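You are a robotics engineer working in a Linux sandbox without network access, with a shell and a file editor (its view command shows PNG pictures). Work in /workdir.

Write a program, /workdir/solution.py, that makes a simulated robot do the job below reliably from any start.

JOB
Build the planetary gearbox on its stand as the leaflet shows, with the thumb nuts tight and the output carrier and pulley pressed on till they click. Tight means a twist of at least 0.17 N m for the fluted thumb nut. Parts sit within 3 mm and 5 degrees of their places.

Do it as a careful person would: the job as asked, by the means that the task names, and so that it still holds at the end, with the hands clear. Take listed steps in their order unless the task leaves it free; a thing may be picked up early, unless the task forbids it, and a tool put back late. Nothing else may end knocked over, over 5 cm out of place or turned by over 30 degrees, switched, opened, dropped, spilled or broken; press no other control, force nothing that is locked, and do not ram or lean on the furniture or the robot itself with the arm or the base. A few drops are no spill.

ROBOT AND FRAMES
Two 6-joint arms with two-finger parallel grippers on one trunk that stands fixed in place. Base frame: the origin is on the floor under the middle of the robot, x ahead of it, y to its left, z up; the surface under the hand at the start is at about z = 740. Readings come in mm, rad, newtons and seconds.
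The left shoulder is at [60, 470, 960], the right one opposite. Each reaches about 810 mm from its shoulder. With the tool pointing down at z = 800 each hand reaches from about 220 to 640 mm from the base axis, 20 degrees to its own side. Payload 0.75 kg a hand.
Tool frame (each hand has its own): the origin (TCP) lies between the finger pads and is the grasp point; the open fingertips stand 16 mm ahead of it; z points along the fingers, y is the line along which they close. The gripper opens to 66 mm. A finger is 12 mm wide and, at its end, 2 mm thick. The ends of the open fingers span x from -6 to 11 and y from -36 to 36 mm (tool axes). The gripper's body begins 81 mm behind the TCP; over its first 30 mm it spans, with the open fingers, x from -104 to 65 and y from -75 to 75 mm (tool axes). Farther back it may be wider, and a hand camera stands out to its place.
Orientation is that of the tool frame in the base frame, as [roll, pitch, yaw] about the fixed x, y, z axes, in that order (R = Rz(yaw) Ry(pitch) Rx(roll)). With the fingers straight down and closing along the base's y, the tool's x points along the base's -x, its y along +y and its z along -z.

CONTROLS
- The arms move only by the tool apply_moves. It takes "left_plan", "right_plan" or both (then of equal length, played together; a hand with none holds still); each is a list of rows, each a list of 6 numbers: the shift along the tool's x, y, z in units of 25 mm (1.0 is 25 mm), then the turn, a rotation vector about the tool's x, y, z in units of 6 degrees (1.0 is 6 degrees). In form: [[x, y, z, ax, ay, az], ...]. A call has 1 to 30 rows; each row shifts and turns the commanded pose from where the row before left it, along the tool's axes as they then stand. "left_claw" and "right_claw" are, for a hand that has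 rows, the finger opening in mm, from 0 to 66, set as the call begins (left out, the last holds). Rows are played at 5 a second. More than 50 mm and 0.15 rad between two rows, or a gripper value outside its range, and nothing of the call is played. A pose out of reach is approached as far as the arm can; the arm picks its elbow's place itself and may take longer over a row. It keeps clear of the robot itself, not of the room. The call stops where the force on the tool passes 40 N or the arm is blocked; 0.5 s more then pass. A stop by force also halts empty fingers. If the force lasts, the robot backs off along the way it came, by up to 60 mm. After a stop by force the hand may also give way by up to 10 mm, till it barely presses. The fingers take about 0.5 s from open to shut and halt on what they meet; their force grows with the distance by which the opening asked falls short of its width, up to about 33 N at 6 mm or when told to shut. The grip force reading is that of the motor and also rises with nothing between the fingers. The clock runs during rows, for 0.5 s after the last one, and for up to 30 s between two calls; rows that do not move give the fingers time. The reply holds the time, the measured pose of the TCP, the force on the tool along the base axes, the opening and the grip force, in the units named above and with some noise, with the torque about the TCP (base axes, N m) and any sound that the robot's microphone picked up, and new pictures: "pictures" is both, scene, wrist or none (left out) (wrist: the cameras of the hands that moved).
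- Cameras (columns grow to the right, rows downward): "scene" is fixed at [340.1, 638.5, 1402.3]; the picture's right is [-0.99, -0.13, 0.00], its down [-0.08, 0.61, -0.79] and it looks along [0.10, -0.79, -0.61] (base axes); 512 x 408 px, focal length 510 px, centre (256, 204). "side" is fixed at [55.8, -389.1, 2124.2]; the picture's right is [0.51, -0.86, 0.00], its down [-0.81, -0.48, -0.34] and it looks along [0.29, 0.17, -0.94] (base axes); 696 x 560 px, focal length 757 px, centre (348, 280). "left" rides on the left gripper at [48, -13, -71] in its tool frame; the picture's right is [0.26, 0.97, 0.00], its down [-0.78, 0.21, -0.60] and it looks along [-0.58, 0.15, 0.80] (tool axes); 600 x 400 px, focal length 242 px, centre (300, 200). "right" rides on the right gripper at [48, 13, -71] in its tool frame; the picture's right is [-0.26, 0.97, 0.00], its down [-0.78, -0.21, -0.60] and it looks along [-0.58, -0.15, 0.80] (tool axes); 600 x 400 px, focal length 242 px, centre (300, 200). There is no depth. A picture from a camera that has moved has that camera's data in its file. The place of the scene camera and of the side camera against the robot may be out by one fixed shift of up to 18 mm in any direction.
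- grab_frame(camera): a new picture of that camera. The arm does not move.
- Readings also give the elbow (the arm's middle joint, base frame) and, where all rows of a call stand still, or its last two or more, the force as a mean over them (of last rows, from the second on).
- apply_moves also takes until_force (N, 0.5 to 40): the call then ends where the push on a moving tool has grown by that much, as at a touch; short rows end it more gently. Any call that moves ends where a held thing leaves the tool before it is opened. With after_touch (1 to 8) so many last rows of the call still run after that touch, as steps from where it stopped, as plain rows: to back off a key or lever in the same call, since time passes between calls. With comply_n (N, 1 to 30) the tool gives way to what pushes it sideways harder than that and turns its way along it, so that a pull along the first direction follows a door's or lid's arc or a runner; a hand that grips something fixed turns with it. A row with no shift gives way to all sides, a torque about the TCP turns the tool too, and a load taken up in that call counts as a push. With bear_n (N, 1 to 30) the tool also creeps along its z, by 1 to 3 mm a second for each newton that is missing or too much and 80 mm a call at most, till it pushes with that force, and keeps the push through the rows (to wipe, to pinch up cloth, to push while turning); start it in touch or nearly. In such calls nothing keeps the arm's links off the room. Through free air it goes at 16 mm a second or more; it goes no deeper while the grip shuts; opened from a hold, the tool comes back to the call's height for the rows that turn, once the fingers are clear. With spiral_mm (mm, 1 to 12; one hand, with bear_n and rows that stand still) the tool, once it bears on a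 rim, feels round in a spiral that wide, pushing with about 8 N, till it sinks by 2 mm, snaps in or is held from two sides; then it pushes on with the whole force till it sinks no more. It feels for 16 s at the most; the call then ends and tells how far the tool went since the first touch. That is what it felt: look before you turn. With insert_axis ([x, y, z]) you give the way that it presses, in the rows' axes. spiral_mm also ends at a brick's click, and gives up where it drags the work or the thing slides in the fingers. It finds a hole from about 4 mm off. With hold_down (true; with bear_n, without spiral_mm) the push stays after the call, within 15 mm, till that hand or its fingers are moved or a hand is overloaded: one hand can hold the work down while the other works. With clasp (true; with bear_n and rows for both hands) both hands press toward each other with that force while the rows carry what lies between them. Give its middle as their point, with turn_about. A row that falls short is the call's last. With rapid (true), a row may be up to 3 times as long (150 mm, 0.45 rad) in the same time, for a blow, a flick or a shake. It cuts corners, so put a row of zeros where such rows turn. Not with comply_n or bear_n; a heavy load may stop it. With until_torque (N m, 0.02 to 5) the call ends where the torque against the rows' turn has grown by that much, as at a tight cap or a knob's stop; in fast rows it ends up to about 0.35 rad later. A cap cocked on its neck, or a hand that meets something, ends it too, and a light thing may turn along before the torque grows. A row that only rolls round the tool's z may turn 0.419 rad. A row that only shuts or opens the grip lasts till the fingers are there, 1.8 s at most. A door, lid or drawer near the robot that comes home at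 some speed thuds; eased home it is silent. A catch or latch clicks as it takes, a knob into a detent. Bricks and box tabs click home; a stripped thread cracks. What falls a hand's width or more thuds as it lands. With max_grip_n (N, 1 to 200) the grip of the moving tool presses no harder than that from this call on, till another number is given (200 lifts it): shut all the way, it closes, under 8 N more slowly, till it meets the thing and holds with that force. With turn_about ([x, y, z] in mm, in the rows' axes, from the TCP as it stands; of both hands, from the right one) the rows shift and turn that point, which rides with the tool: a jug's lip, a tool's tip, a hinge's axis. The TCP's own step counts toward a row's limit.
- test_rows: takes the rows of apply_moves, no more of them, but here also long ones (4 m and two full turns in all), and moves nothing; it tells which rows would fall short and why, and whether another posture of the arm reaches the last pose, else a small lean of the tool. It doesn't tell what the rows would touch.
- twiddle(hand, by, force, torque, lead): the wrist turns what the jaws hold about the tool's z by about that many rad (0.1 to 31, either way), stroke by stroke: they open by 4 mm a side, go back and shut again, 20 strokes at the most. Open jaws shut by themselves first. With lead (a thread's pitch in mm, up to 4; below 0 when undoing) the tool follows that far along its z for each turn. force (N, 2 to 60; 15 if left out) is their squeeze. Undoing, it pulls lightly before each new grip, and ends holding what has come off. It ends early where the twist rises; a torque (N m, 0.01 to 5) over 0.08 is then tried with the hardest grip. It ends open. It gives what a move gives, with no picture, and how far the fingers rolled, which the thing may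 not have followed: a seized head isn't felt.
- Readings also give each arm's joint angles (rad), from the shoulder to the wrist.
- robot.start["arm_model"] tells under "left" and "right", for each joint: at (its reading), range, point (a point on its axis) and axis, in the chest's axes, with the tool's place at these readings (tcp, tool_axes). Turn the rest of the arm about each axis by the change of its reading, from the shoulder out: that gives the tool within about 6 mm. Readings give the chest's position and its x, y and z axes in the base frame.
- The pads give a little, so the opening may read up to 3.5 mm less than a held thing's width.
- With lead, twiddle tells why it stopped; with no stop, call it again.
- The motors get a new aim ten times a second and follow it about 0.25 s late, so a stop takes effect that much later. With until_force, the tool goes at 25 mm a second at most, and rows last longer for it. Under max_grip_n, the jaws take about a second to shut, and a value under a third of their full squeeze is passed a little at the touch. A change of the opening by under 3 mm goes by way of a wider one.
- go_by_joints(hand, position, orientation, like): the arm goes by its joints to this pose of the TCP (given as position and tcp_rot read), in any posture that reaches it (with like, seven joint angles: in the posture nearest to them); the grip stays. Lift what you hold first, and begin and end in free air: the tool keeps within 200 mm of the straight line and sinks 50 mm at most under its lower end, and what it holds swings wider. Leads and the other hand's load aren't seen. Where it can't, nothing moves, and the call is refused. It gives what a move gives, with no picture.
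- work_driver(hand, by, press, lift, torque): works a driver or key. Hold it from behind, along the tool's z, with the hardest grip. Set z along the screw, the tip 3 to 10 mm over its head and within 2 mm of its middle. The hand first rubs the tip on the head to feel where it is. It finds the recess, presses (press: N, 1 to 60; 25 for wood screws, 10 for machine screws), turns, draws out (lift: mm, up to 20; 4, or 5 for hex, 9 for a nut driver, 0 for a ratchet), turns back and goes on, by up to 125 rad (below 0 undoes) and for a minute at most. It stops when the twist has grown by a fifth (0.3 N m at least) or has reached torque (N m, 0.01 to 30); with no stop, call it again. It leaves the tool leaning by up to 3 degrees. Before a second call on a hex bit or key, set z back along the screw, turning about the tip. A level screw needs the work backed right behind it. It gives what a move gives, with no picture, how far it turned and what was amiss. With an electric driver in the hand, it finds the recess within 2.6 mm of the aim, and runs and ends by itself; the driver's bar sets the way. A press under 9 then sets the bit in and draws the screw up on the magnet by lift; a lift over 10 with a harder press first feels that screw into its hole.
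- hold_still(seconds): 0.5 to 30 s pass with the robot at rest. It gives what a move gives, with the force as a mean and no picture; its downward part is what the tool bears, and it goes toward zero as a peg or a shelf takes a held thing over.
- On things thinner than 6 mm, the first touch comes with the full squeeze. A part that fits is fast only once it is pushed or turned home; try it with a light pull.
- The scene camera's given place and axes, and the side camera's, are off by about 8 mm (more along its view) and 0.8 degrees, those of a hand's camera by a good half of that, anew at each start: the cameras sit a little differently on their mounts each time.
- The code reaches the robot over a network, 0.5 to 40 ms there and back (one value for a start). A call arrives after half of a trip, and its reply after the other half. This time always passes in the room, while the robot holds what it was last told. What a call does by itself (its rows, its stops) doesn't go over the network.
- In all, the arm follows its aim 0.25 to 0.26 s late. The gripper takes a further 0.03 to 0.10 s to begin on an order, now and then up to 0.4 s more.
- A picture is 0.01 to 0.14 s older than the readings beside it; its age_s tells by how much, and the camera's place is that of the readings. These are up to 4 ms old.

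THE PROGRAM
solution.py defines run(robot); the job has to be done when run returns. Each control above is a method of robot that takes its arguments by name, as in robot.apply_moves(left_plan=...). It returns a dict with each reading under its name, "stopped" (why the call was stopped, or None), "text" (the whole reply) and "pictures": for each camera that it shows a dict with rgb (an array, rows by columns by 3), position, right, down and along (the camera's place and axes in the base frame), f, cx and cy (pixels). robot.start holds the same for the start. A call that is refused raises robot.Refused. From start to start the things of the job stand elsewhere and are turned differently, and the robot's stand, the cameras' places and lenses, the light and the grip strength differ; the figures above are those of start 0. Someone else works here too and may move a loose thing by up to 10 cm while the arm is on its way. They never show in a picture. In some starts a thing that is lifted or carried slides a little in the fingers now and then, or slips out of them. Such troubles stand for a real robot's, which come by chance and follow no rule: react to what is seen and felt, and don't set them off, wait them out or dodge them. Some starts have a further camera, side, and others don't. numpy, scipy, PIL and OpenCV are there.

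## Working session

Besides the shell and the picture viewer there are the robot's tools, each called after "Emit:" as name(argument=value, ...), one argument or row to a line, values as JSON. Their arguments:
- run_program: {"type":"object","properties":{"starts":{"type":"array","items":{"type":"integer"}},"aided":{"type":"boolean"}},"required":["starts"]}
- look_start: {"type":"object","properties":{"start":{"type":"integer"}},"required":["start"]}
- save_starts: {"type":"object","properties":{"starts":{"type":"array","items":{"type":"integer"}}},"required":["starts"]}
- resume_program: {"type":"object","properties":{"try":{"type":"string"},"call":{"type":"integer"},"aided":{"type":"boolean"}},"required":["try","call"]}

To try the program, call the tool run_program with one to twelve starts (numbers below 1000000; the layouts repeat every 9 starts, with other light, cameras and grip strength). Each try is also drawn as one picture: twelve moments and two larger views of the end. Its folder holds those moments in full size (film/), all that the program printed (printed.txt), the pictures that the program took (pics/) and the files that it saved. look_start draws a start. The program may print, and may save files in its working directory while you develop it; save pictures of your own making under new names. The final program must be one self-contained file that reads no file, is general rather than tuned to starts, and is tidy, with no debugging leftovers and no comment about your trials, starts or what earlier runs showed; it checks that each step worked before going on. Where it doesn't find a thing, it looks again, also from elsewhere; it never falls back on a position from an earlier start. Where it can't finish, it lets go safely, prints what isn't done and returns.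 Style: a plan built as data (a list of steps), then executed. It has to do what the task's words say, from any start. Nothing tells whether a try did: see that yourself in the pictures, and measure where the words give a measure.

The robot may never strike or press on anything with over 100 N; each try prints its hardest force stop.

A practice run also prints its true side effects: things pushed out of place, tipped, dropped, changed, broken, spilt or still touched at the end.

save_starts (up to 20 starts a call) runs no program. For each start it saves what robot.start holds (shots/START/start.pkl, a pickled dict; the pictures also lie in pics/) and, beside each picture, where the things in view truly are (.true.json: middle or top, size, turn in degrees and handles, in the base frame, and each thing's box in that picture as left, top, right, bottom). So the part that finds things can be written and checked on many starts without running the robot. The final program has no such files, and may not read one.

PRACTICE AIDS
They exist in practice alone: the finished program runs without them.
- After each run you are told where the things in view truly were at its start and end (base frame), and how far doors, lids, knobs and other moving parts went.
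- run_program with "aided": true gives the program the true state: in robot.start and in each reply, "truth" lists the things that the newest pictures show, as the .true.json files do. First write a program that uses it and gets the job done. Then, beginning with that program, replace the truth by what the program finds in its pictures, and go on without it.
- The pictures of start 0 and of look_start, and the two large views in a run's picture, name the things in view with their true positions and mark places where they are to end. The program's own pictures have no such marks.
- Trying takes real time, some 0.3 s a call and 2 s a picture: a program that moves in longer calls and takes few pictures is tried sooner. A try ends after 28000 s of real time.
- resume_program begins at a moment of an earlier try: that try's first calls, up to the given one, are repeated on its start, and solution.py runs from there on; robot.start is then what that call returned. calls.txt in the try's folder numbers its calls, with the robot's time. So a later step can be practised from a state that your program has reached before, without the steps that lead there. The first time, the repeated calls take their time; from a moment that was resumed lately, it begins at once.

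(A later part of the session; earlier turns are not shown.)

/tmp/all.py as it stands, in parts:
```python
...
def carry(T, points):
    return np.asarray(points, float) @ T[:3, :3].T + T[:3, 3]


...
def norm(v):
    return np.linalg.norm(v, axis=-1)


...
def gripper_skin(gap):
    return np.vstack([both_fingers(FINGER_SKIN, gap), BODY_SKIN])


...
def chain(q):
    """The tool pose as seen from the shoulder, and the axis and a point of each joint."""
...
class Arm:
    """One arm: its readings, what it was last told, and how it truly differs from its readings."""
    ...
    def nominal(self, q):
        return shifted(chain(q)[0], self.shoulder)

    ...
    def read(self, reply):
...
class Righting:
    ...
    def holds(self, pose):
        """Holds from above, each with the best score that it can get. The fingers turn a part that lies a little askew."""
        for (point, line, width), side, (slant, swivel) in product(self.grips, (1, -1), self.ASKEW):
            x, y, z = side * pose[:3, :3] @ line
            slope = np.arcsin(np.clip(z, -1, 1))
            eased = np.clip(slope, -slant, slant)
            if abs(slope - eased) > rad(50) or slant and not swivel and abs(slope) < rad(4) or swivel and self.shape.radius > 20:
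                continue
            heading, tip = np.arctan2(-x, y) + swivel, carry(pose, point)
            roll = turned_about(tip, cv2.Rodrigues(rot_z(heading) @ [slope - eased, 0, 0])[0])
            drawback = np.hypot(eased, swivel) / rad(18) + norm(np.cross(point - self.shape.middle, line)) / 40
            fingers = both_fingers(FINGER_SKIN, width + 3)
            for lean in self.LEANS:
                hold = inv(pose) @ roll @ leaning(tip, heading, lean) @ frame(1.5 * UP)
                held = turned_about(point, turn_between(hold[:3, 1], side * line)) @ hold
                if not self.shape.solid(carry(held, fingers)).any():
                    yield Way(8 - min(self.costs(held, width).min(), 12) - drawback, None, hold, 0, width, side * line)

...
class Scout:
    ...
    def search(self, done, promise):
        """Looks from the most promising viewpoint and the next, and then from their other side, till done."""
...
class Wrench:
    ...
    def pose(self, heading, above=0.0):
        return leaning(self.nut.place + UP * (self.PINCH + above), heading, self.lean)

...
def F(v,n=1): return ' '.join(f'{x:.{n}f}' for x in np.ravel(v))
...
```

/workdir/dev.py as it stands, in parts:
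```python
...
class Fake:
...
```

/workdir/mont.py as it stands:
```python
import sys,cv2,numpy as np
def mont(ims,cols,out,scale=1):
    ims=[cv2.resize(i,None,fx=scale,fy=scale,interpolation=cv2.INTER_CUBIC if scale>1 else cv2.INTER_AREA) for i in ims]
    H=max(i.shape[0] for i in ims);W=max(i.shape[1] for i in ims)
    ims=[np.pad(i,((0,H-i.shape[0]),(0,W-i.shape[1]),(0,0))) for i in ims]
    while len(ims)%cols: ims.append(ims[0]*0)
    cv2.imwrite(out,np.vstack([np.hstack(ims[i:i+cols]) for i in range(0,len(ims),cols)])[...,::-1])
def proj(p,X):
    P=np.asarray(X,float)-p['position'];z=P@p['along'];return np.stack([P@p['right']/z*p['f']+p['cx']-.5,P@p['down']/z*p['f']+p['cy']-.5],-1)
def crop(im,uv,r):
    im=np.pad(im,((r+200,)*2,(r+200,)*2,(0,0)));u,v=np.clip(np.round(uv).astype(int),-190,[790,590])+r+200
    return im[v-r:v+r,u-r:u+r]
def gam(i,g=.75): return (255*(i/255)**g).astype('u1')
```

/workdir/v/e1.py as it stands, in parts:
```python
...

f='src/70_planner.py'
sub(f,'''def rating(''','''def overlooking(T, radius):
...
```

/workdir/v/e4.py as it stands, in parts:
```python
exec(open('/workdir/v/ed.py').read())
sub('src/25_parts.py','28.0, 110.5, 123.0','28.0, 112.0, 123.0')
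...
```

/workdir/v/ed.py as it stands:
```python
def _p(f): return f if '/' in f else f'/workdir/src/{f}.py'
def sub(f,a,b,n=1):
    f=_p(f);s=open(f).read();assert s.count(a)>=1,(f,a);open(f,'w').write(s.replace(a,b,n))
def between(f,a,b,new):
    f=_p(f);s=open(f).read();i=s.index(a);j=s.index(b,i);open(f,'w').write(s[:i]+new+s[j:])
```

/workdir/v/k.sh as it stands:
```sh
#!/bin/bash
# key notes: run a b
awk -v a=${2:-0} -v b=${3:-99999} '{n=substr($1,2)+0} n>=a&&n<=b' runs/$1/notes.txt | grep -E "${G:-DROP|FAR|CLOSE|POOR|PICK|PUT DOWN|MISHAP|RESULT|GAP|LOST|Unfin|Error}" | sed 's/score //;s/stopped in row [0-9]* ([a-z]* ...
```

```bash
cd /workdir && cat > /tmp/e5.py <<'EOF'
exec(open('/workdir/v/ed.py').read())
sub('70_planner','x, y, z = side * pose[:3, :3] @ line','x, y, z = -side * pose[:3, :3] @ line')
EOF
./py /tmp/e5.py; cat > v/t9.py <<'EOF'
from dev import *
import re
seen=[]
for d in sorted(glob.glob('runs/036*')):
    L=pickle.load(open(d+'/log.pkl','rb'));arms={h:Arm(Fake(L[0][2]),h) for h in('left','right')}
    for k,kw,o in L:
        if "robot's body" in o['text']:
            h='left' if 'left_plan' in kw else 'right';a=arms[h];a.read(o);T=a.nominal(a.q)
            if any(norm(T[:3,3]-p)<15 for p in seen): continue
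            seen.append(T[:3,3]);P=carry(T,gripper_skin(40));_,_,pl=chain(a.q)
            print(h,'tcp',F(T[:3,3],0),'wrist',F(pl[3]+a.shoulder,0),'elbow',F(pl[2]+a.shoulder,0),'minx',F(P[P[:,0].argmin()],0),'minr',F(P[norm(P[:,:2]).argmin()],0),re.search('short by [0-9.]*',o['text'])[0])
EOF
./py v/t9.py; G="POOR|PICK|PUT|MISHAP|RESULT|DROP|stopped|force" v/k.sh 036_start3 | uniq -f1 | cut -c1-110 | head -50
```

```text
left tcp 329 37 816 wrist 209 6 973 elbow 134 239 1147 minx 154 26 973 minr 154 26 973 short by 12.0
right tcp 257 60 836 wrist 121 84 980 elbow 91 -194 1089 minx 69 59 977 minr 69 59 977 short by 6.0
right tcp 301 -70 841 wrist 176 -131 984 elbow 114 -311 1216 minx 120 -117 983 minr 120 -117 983 short by 10.0
left tcp 324 38 773 wrist 165 -7 885 elbow 119 202 1095 minx 112 13 872 minr 112 13 872 short by 5.0
right tcp 314 -87 837 wrist 186 -142 980 elbow 120 -314 1216 minx 131 -126 979 minr 131 -126 979 short by 9.0
left tcp -89 567 920 wrist 23 581 1084 elbow 106 331 1229 minx -118 571 919 minr -59 502 984 short by 3.0
right tcp 190 28 849 wrist 41 26 982 elbow 51 -226 1144 minx -7 59 975 minr 1 -3 983 short by 3.0
right tcp 194 61 852 wrist 235 24 1044 elbow 141 -242 1147 minx 140 63 932 minr 147 -0 934 short by 7.0
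right tcp 249 -6 818 wrist 157 -74 982 elbow 107 -279 1195 minx 99 -77 985 minr 99 -77 985 short by 5.0
right tcp 232 27 847 wrist 112 -57 983 elbow 85 -271 1191 minx 54 -58 976 minr 54 -58 976 short by 26.0
left tcp 265 34 847 wrist 128 89 982 elbow 93 288 1204 minx 73 74 977 minr 73 74 977 short by 18.0
right tcp 317 -3 830 wrist 185 -13 980 elbow 121 -246 1159 minx 136 17 979 minr 136 17 979 short by 4.0
left tcp 254 -227 837 wrist 197 -93 974 elbow 129 187 1055 minx 146 -65 971 minr 146 -65 971 short by 16.0
right tcp 193 -274 843 wrist 127 -267 1031 elbow 68 -446 1265 minx 39 -270 923 minr 49 -223 925 short by 15.0
right tcp 156 -176 851 wrist 15 -148 990 elbow 40 -327 1229 minx -37 -172 985 minr -22 -104 986 short by 11.0
right tcp 164 -292 851 wrist 23 -274 992 elbow 48 -408 1259 minx -27 -303 988 minr 78 -206 912 short by 13.0
right tcp 198 -466 922 wrist 175 -361 1090 elbow -9 -535 1251 minx 110 -392 996 minr 157 -303 966 short by 20.0
right tcp 221 -295 846 wrist 86 -248 985 elbow 70 -382 1253 minx 31 -267 981 minr 53 -200 981 short by 7.0
right tcp 277 -265 818 wrist 184 -126 927 elbow 131 -273 1183 minx 132 -104 910 minr 132 -104 910 short by 9.0
right tcp 43 -301 882 wrist -96 -333 1021 elbow 36 -449 1264 minx -149 -309 1018 minr -12 -237 958 short by 16.0
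right tcp 87 -265 854 wrist 107 -318 1045 elbow 46 -517 1262 minx 17 -295 937 minr 94 -214 936 short by 23.0
right tcp 66 -305 870 wrist 153 -350 1044 elbow 26 -514 1261 minx 34 -307 961 minr 67 -262 956 short by 9.0
left tcp 268 155 842 wrist 130 183 984 elbow 92 342 1236 minx 78 159 981 minr 78 159 981 short by 11.0
left tcp 275 97 840 wrist 148 40 982 elbow 103 262 1180 minx 91 54 980 minr 97 40 980 short by 24.0
left tcp 39 326 908 wrist -87 378 1053 elbow 95 492 1263 minx -143 363 1051 minr -23 271 984 short by 6.0
left tcp -174 526 918 wrist -73 580 1081 elbow 114 425 1258 minx -203 525 916 minr -137 476 992 short by 12.0
left tcp -176 479 930 wrist -119 342 1064 elbow 62 471 1266 minx -228 414 1006 minr -107 298 1059 short by 5.0
left tcp 68 609 907 wrist 184 602 1069 elbow 27 434 1262 minx 51 632 900 minr 98 530 981 short by 8.0
left tcp -129 383 919 wrist -5 310 1057 elbow 77 512 1263 minx -157 374 915 minr 13 255 1055 short by 5.0
left tcp -20 359 917 wrist 100 289 1060 elbow 52 504 1264 minx -47 350 913 minr 19 248 985 short by 4.0
left tcp 49 614 908 wrist 159 584 1072 elbow 2 403 1253 minx 28 578 995 minr 82 524 1004 short by 5.0
left tcp -160 542 916 wrist -57 587 1081 elbow 115 415 1256 minx -189 543 914 minr -69 500 969 short by 4.0
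right tcp 207 -400 850 wrist 311 -503 986 elbow 165 -484 1247 minx 179 -403 846 minr 211 -371 845 short by 12.0
right tcp 321 -116 840 wrist 191 -55 979 elbow 124 -267 1180 minx 134 -67 974 minr 134 -67 974 short by 10.0
left tcp 333 32 839 wrist 195 77 976 elbow 126 277 1188 minx 139 62 969 minr 139 62 969 short by 10.0
left tcp 274 -50 843 wrist 145 12 982 elbow 101 246 1164 minx 87 4 975 minr 87 4 975 short by 24.0
left tcp 195 457 913 wrist 190 596 1057 elbow 34 445 1264 minx 115 521 1004 minr 172 441 905 short by 6.0
left tcp 42 344 919 wrist -91 384 1062 elbow 103 495 1262 minx -146 366 1058 minr -19 283 992 short by 7.0
left tcp 192 -229 846 wrist 146 -97 988 elbow 103 188 1071 minx 90 -158 903 minr 100 -62 984 short by 7.0
right tcp 136 -310 855 wrist 75 -302 1045 elbow 57 -506 1264 minx -15 -314 940 minr 89 -228 952 short by 22.0
right tcp 92 -224 851 wrist -50 -208 989 elbow 13 -359 1241 minx -100 -237 985 minr 6 -138 911 short by 23.0
left tcp 262 -36 844 wrist 133 26 982 elbow 95 254 1174 minx 76 19 976 minr 76 19 976 short by 6.0
left tcp 239 -39 845 wrist 111 28 982 elbow 85 255 1176 minx 54 24 975 minr 54 24 975 short by 22.0
right tcp 231 -140 828 wrist 236 -284 967 elbow 148 -377 1238 minx 158 -182 903 minr 185 -150 874 short by 21.0
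left tcp 301 -85 766 wrist 186 22 890 elbow 132 215 1113 minx 131 33 877 minr 131 33 877 short by 7.0
right tcp 299 -103 825 wrist 186 -152 983 elbow 119 -321 1221 minx 130 -136 986 minr 130 -136 986 short by 14.0
left tcp 218 203 845 wrist 80 238 985 elbow 68 376 1251 minx 26 216 980 minr 104 155 903 short by 24.0
right tcp 309 166 788 wrist 216 67 934 elbow 140 -193 1063 minx 159 57 933 minr 159 57 933 short by 5.0
left tcp 170 187 853 wrist 39 245 992 elbow 53 390 1255 minx -17 234 988 minr 76 146 941 short by 6.0
right tcp 327 -146 838 wrist 188 -174 978 elbow 121 -330 1225 minx 137 -147 976 minr 137 -147 976 short by 9.0
right tcp 178 -302 849 wrist 43 -270 992 elbow 54 -406 1259 minx -11 -294 989 minr 6 -225 989 short by 12.0
left tcp 135 -234 851 wrist 98 -89 984 elbow 79 192 1086 minx 38 -153 904 minr 55 -52 977 short by 21.0
right tcp 90 -281 853 wrist -44 -249 996 elbow 22 -390 1253 minx -98 -271 993 minr 17 -186 916 short by 12.0
right tcp 236 -452 910 wrist 142 -376 1068 elbow -19 -561 1241 minx 84 -367 1068 minr 133 -316 943 short by 5.0
right tcp 228 -470 920 wrist 143 -374 1073 elbow -19 -562 1241 minx 89 -353 1069 minr 148 -316 1079 short by 8.0
right tcp 183 -337 853 wrist 110 -268 1026 elbow 66 -444 1265 minx 48 -240 905 minr 82 -206 905 short by 12.0
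right tcp 231 -460 829 wrist 245 -525 1017 elbow 83 -477 1265 minx 160 -469 917 minr 203 -423 913 short by 25.0
right tcp 212 -500 915 wrist 165 -374 1063 elbow -6 -531 1252 minx 111 -427 971 minr 121 -336 1058 short by 9.0
right tcp 242 -440 818 wrist 227 -341 991 elbow 118 -425 1257 minx 157 -374 901 minr 195 -281 869 short by 19.0
right tcp 231 -518 909 wrist 137 -614 1056 elbow 34 -420 1261 minx 79 -620 1057 minr 156 -490 989 short by 10.0
right tcp 201 -518 905 wrist 168 -602 1083 elbow 14 -413 1257 minx 80 -620 977 minr 155 -485 1003 short by 21.0
right tcp 223 -376 835 wrist 170 -289 1006 elbow 88 -424 1261 minx 116 -267 1013 minr 137 -236 884 short by 17.0
right tcp 213 -480 921 wrist 171 -611 1066 elbow 31 -433 1262 minx 116 -524 1006 minr 194 -460 911 short by 9.0
right tcp 190 -480 925 wrist 160 -618 1066 elbow 33 -430 1262 minx 98 -534 1010 minr 169 -461 916 short by 13.0
right tcp 173 -416 925 wrist 223 -479 1108 elbow -41 -465 1248 minx 117 -455 1015 minr 189 -370 1008 short by 8.0
right tcp 158 -243 852 wrist 23 -202 993 elbow 45 -362 1246 minx -32 -221 989 minr -10 -154 991 short by 10.0
right tcp 163 -336 890 wrist 246 -458 1025 elbow 68 -469 1266 minx 125 -412 965 minr 172 -309 885 short by 15.0
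right tcp 324 69 842 wrist 180 90 978 elbow 120 -190 1068 minx 128 63 973 minr 128 63 973 short by 20.0
left tcp 211 183 851 wrist 69 225 985 elbow 64 368 1249 minx 16 202 981 minr 96 137 909 short by 10.0
right tcp 272 111 815 wrist 159 92 979 elbow 110 -189 1071 minx 103 110 853 minr 109 63 852 short by 12.0
right tcp 239 126 845 wrist 123 36 980 elbow 91 -220 1134 minx 66 37 976 minr 66 37 976 short by 5.0
right tcp 291 -81 850 wrist 179 20 981 elbow 119 -228 1138 minx 122 26 973 minr 122 26 973 short by 18.0
left tcp 200 416 917 wrist 162 556 1054 elbow -11 411 1252 minx 104 497 969 minr 181 394 910 short by 12.0
left tcp -159 514 938 wrist -24 550 1080 elbow 164 371 1230 minx -186 525 938 minr -81 453 992 short by 14.0
left tcp 95 594 930 wrist 20 550 1110 elbow 149 293 1193 minx -63 577 1001 minr 45 494 1008 short by 5.0
right tcp 301 161 766 wrist 211 66 918 elbow 139 -190 1056 minx 154 54 917 minr 154 54 917 short by 7.0
right tcp 249 139 841 wrist 125 65 978 elbow 92 -204 1108 minx 67 70 973 minr 80 50 973 short by 16.0
left tcp 77 607 920 wrist -20 556 1088 elbow 160 362 1228 minx -88 586 970 minr 18 504 988 short by 10.0
left tcp 169 555 920 wrist 106 636 1091 elbow 39 394 1256 minx 51 654 1097 minr 92 528 999 short by 10.0
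left tcp -173 494 935 wrist -71 566 1091 elbow 133 416 1252 minx -202 494 933 minr -80 464 991 short by 12.0
left tcp 180 404 911 wrist 143 309 1082 elbow 32 524 1260 minx 82 356 992 minr 101 257 960 short by 9.0
left tcp 128 358 916 wrist 56 283 1087 elbow 61 528 1261 minx -2 253 964 minr 33 221 965 short by 20.0
left tcp 169 365 913 wrist 193 500 1058 elbow -30 450 1252 minx 100 422 983 minr 143 354 905 short by 20.0
left tcp -126 546 931 wrist -2 572 1085 elbow 134 347 1231 minx -153 559 929 minr -54 481 988 short by 5.0
left tcp 135 575 931 wrist 49 562 1111 elbow 83 277 1196 minx -27 572 995 minr 95 489 1029 short by 5.0
left tcp 69 342 914 wrist -31 331 1087 elbow 105 540 1255 minx -97 336 965 minr 8 258 1002 short by 7.0
left tcp 104 357 924 wrist 23 330 1105 elbow 91 589 1240 minx -55 329 990 minr 61 264 1014 short by 4.0
left tcp -148 418 943 wrist -49 373 1110 elbow 153 553 1239 minx -177 415 940 minr -54 285 1002 short by 11.0
left tcp 3 335 916 wrist -30 428 1090 elbow 219 543 1211 minx -134 397 1002 minr -10 303 1024 short by 8.0
left tcp 60 334 925 wrist -12 396 1100 elbow 183 596 1210 minx -95 374 991 minr 12 284 1015 short by 6.0
left tcp 151 382 924 wrist 64 352 1101 elbow 54 626 1223 minx 8 339 1106 minr 61 256 1001 short by 8.0
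left tcp 161 394 925 wrist 80 350 1103 elbow 35 620 1226 minx 26 329 1107 minr 90 255 1002 short by 7.0
left tcp 181 471 924 wrist 162 378 1100 elbow -36 557 1237 minx 92 426 1016 minr 135 327 1104 short by 4.0
left tcp 103 607 913 wrist -32 572 1056 elbow 120 404 1253 minx -85 596 1054 minr 27 511 972 short by 12.0
left tcp -92 398 947 wrist 15 385 1115 elbow 149 640 1199 minx -118 385 943 minr 44 306 1003 short by 10.0
left tcp -83 372 914 wrist 44 313 1056 elbow 66 532 1260 minx -109 359 909 minr -31 263 978 short by 6.0
left tcp -56 567 909 wrist 43 652 1060 elbow 63 432 1264 minx -84 571 903 minr 24 534 982 short by 7.0
left tcp -126 554 916 wrist -85 648 1087 elbow 67 462 1266 minx -187 602 999 minr -108 523 1006 short by 21.0
[2] STOP left the arm was blocked [] -0.73 1.15 0.05 0.63 2.21 2.30
[3] STOP left the arm was blocked [] -0.75 1.08 0.03 0.89 2.08 2.36
[4] STOP left the arm was blocked [] -0.76 1.04 0.03 1.00 1.95 2.41
[5] STOP left the arm was blocked [] -0.77 1.00 0.03 1.02 1.85 2.48
[6] STOP left the arm was blocked [] -0.78 0.98 0.03 1.03 1.78 2.52
[7] STOP left the arm was blocked [] -0.79 0.96 0.03 0.99 1.79 2.54
[11] STOP left the arm was blocked [] -0.79 0.95 0.03 0.99 1.80 2.54
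[12] STOP left the arm was blocked [] -0.80 0.95 0.03 0.99 1.80 2.55
[13] STOP left the arm was blocked [] -0.80 0.92 0.03 0.99 1.81 2.55
[14] STOP left the arm was blocked [] -0.80 0.90 0.03 0.99 1.81 2.55
[15] STOP left the arm was blocked [] -0.80 0.89 0.03 0.99 1.81 2.55
[16] STOP left the arm was blocked [] -0.80 0.89 0.03 0.99 1.80 2.56
[19] STOP left the arm was blocked [] -0.80 0.88 0.03 1.00 1.80 2.56
[20] STOP left the arm was blocked [] -0.80 0.87 0.03 0.99 1.79 2.56
[22] STOP left the arm was blocked [] -0.80 0.86 0.03 0.99 1.79 2.56
[23] STOP left the arm was blocked [] -0.80 0.86 0.03 0.99 1.79 2.57
[24] STOP left the arm was blocked [] -0.80 0.85 0.05 0.98 1.79 2.56
[27] STOP left the arm was blocked [] -0.80 0.85 0.05 0.98 1.79 2.57
[28] STOP left the arm was blocked [] -0.80 0.86 0.05 0.98 1.80 2.57
[29] STOP left the arm was blocked [] -0.80 0.86 0.03 0.99 1.80 2.57
[31] STOP left the arm was blocked [] -0.80 0.85 0.05 0.98 1.79 2.56
[32] STOP left the arm was blocked [] -0.80 0.85 0.03 0.99 1.80 2.57
[35] STOP left the arm was blocked [] -0.80 0.85 0.05 0.98 1.79 2.56
[36] STOP left the arm was blocked [] -0.80 0.86 0.05 0.98 1.80 2.56
[39] STOP left the arm was blocked [] -0.80 0.86 0.03 0.99 1.81 2.56
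[40] STOP left the arm was blocked [] -0.80 0.85 0.06 0.98 1.80 2.56
[50] STOP left the arm was blocked [] -0.81 1.20 0.03 0.06 1.14 3.08
[52] STOP left the arm was blocked [] -0.81 1.20 0.06 0.04 1.16 3.08
[55] STOP left the arm was blocked [] -0.64 1.06 0.56 0.55 -0.27 2.87
[84] PICK output right -12.6 38.0 roll 0.0 9.9 26.9 12.7
[102] DROP output
[140] POOR -inf 7.1 14.0
[140] PICK output right 121.5 48.0 roll 0.1 9.9 26.9 7.1
[153] MISHAP it was not made out in the fingers
[154] PUT DOWN -18.4 265.0 -255.0 tilt 114.4 114.5 -135.0 33.2 1
[210] STOP right the arm was blocked (forearm on something outside) [] -0.52 0.03 2.26 0.66 1.34 0.67
[211] STOP right the arm was blocked (forearm on something outside) [] -0.52 0.03 2.27 0.58 1.43 0.60
[212] STOP right the arm was blocked (forearm on something outside) [] -0.52 0.03 2.27 0.56 1.46 0.59
[213] STOP right the arm was blocked (forearm on something outside) [] -0.52 0.03 2.27 0.55 1.47 0.59
[214] STOP right the arm was blocked (forearm on something outside) [] -0.52 0.03 2.27 0.55 1.46 0.58
[215] STOP right the arm was blocked (forearm on something outside) [] -0.52 0.04 2.27 0.54 1.46 0.58
[225] STOP right the arm was blocked (hand on something outside) [] -0.30 -0.33 2.41 1.41 0.02 1.83
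[226] STOP right the arm was blocked (hand on something outside) [] -0.42 -0.39 2.45 1.30 0.30 1.77
[227] STOP right the arm was blocked [] -0.55 -0.45 2.49 1.06 0.54 1.66
[228] STOP right the arm was blocked (hand on something outside) [] -0.63 -0.49 2.51 0.89 0.72 1.54
[229] STOP right the arm was blocked (hand on something outside) [] -0.72 -0.53 2.54 0.73 0.87 1.38
[230] STOP right the force on the tool passed its limit at 40 N (the readings are from after the stop) [] -0.7
[232] STOP right the force on the tool passed its limit at 40 N (the readings are from after the stop) [] -0.7
[233] STOP right the force on the tool passed its limit at 40 N (the readings are from after the stop) [] -0.7
[234] STOP right the force on the tool passed its limit at 40 N (the readings are from after the stop) [] -0.7
```

View /workdir/start0/pics/000_side.png

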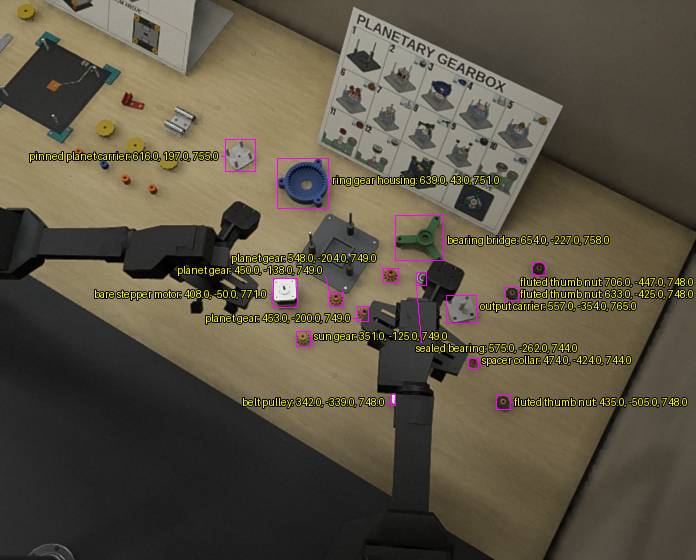

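```bash
cd /workdir && cat > v/t9.py <<'EOF'
from dev import *
for s in range(0,18):
    st=pickle.load(open(f'shots/{s}/start.pkl','rb'));print(s,F(np.array(st['left_joint angles'])[[0,1,3,4,5,6]],2),F(st['left_position'],0),'|',F(np.array(st['right_joint angles'])[[1,3]],2))
L=pickle.load(open('runs/036_start3/log.pkl','rb'));arms={h:Arm(Fake(L[0][2]),h) for h in('left','right')}
for n in (1,2,3,4,49,50,55,56,209,210,225,230):
    k,kw,o=L[n-1];h='left' if 'left_plan' in kw else 'right';a=arms[h];a.read(o);T=a.nominal(a.q);pl=chain(a.q)[2]
    print(n,h,len(kw[h+'_plan']),F(a.q,2),'tcp',F(T[:3,3],0),'wrist',F(pl[3]+a.shoulder,0),'F',F(a.force,0))
EOF
./py v/t9.py; grep -c "arm was blocked" runs/03[456]*/notes.txt | grep -v ":0"
```

```text
0 1.14 0.74 0.65 0.00 1.76 1.13 286 -19 993 | -0.13 1.79
1 1.02 0.94 0.27 0.00 1.94 1.01 352 -4 992 | -0.08 1.58
2 1.00 0.73 0.68 0.00 1.75 0.99 352 19 992 | -0.19 1.70
3 1.12 0.87 0.19 0.00 2.09 1.12 288 -6 1055 | -0.13 1.55
4 1.13 0.69 0.75 0.00 1.72 1.12 288 -10 993 | -0.02 1.44
5 1.00 0.74 0.65 0.00 1.76 0.99 351 17 993 | 0.00 1.44
6 0.96 0.52 1.05 0.00 1.59 0.95 346 65 993 | 0.00 1.40
7 1.08 0.48 0.86 0.00 1.81 1.08 285 44 1065 | -0.05 1.54
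8 1.01 0.88 0.41 0.00 1.88 1.01 352 1 992 | -0.04 1.43
9 1.00 0.80 0.55 0.00 1.81 1.00 352 9 992 | -0.11 1.78
10 1.02 0.90 0.35 0.00 1.91 1.01 352 -0 992 | -0.17 1.64
11 1.13 0.70 0.74 0.00 1.73 1.12 287 -11 992 | -0.05 1.63
12 0.98 0.65 0.75 0.00 1.76 0.98 350 37 1014 | -0.01 1.64
13 1.01 0.87 0.41 0.00 1.88 1.01 352 2 993 | -0.13 1.62
14 1.10 0.62 0.62 0.00 1.92 1.10 288 21 1066 | -0.11 1.59
15 1.08 0.42 1.03 0.00 1.72 1.07 283 56 1048 | 0.08 1.44
16 1.00 0.75 0.65 0.00 1.77 0.99 352 16 992 | 0.14 1.53
17 1.00 0.73 0.68 0.00 1.75 0.99 352 19 993 | -0.19 1.57
1 left 21 -0.91 0.97 0.03 0.61 2.21 0.77 tcp 442 128 1065 wrist 389 48 1241 F 3 -2 4
2 left 21 -0.73 1.15 0.05 0.63 2.21 2.30 tcp 506 197 971 wrist 491 84 1135 F -3 3 -2
3 left 28 -0.75 1.08 0.03 0.89 2.08 2.36 tcp 536 214 1041 wrist 472 89 1183 F 1 -2 2
4 left 28 -0.76 1.04 0.03 1.00 1.95 2.41 tcp 557 214 1077 wrist 462 89 1201 F -1 1 -1
49 left 17 -0.80 1.18 0.04 1.11 0.45 2.23 tcp 646 -27 1149 wrist 464 51 1123 F 2 -2 2
50 left 17 -0.81 1.20 0.03 0.06 1.14 3.08 tcp 567 -47 972 wrist 462 46 1114 F -2 0 -1
55 left 25 -0.64 1.06 0.56 0.55 -0.27 2.87 tcp 674 -21 1073 wrist 535 118 1037 F -1 2 -0
56 left 19 -0.58 0.78 1.00 2.42 -0.98 1.20 tcp 527 32 926 wrist 517 170 1071 F 5 -3 -1
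209 right 21 0.50 0.03 2.23 1.66 0.09 1.55 tcp 450 -235 944 wrist 323 -326 1068 F 0 0 -0
210 right 21 -0.52 0.03 2.26 0.66 1.34 0.67 tcp 315 -479 914 wrist 315 -616 1060 F -0 1 0
225 right 19 -0.30 -0.33 2.41 1.41 0.02 1.83 tcp 439 -583 1017 wrist 272 -536 1116 F -2 -1 -0
230 right 15 -0.78 -0.55 2.55 0.67 0.96 1.38 tcp 287 -550 959 wrist 179 -587 1123 F 0 0 1
runs/035_start3/notes.txt:14
runs/036_start2/notes.txt:1
runs/036_start3/notes.txt:65
runs/036_start5/notes.txt:7
runs/036_start8/notes.txt:2
```

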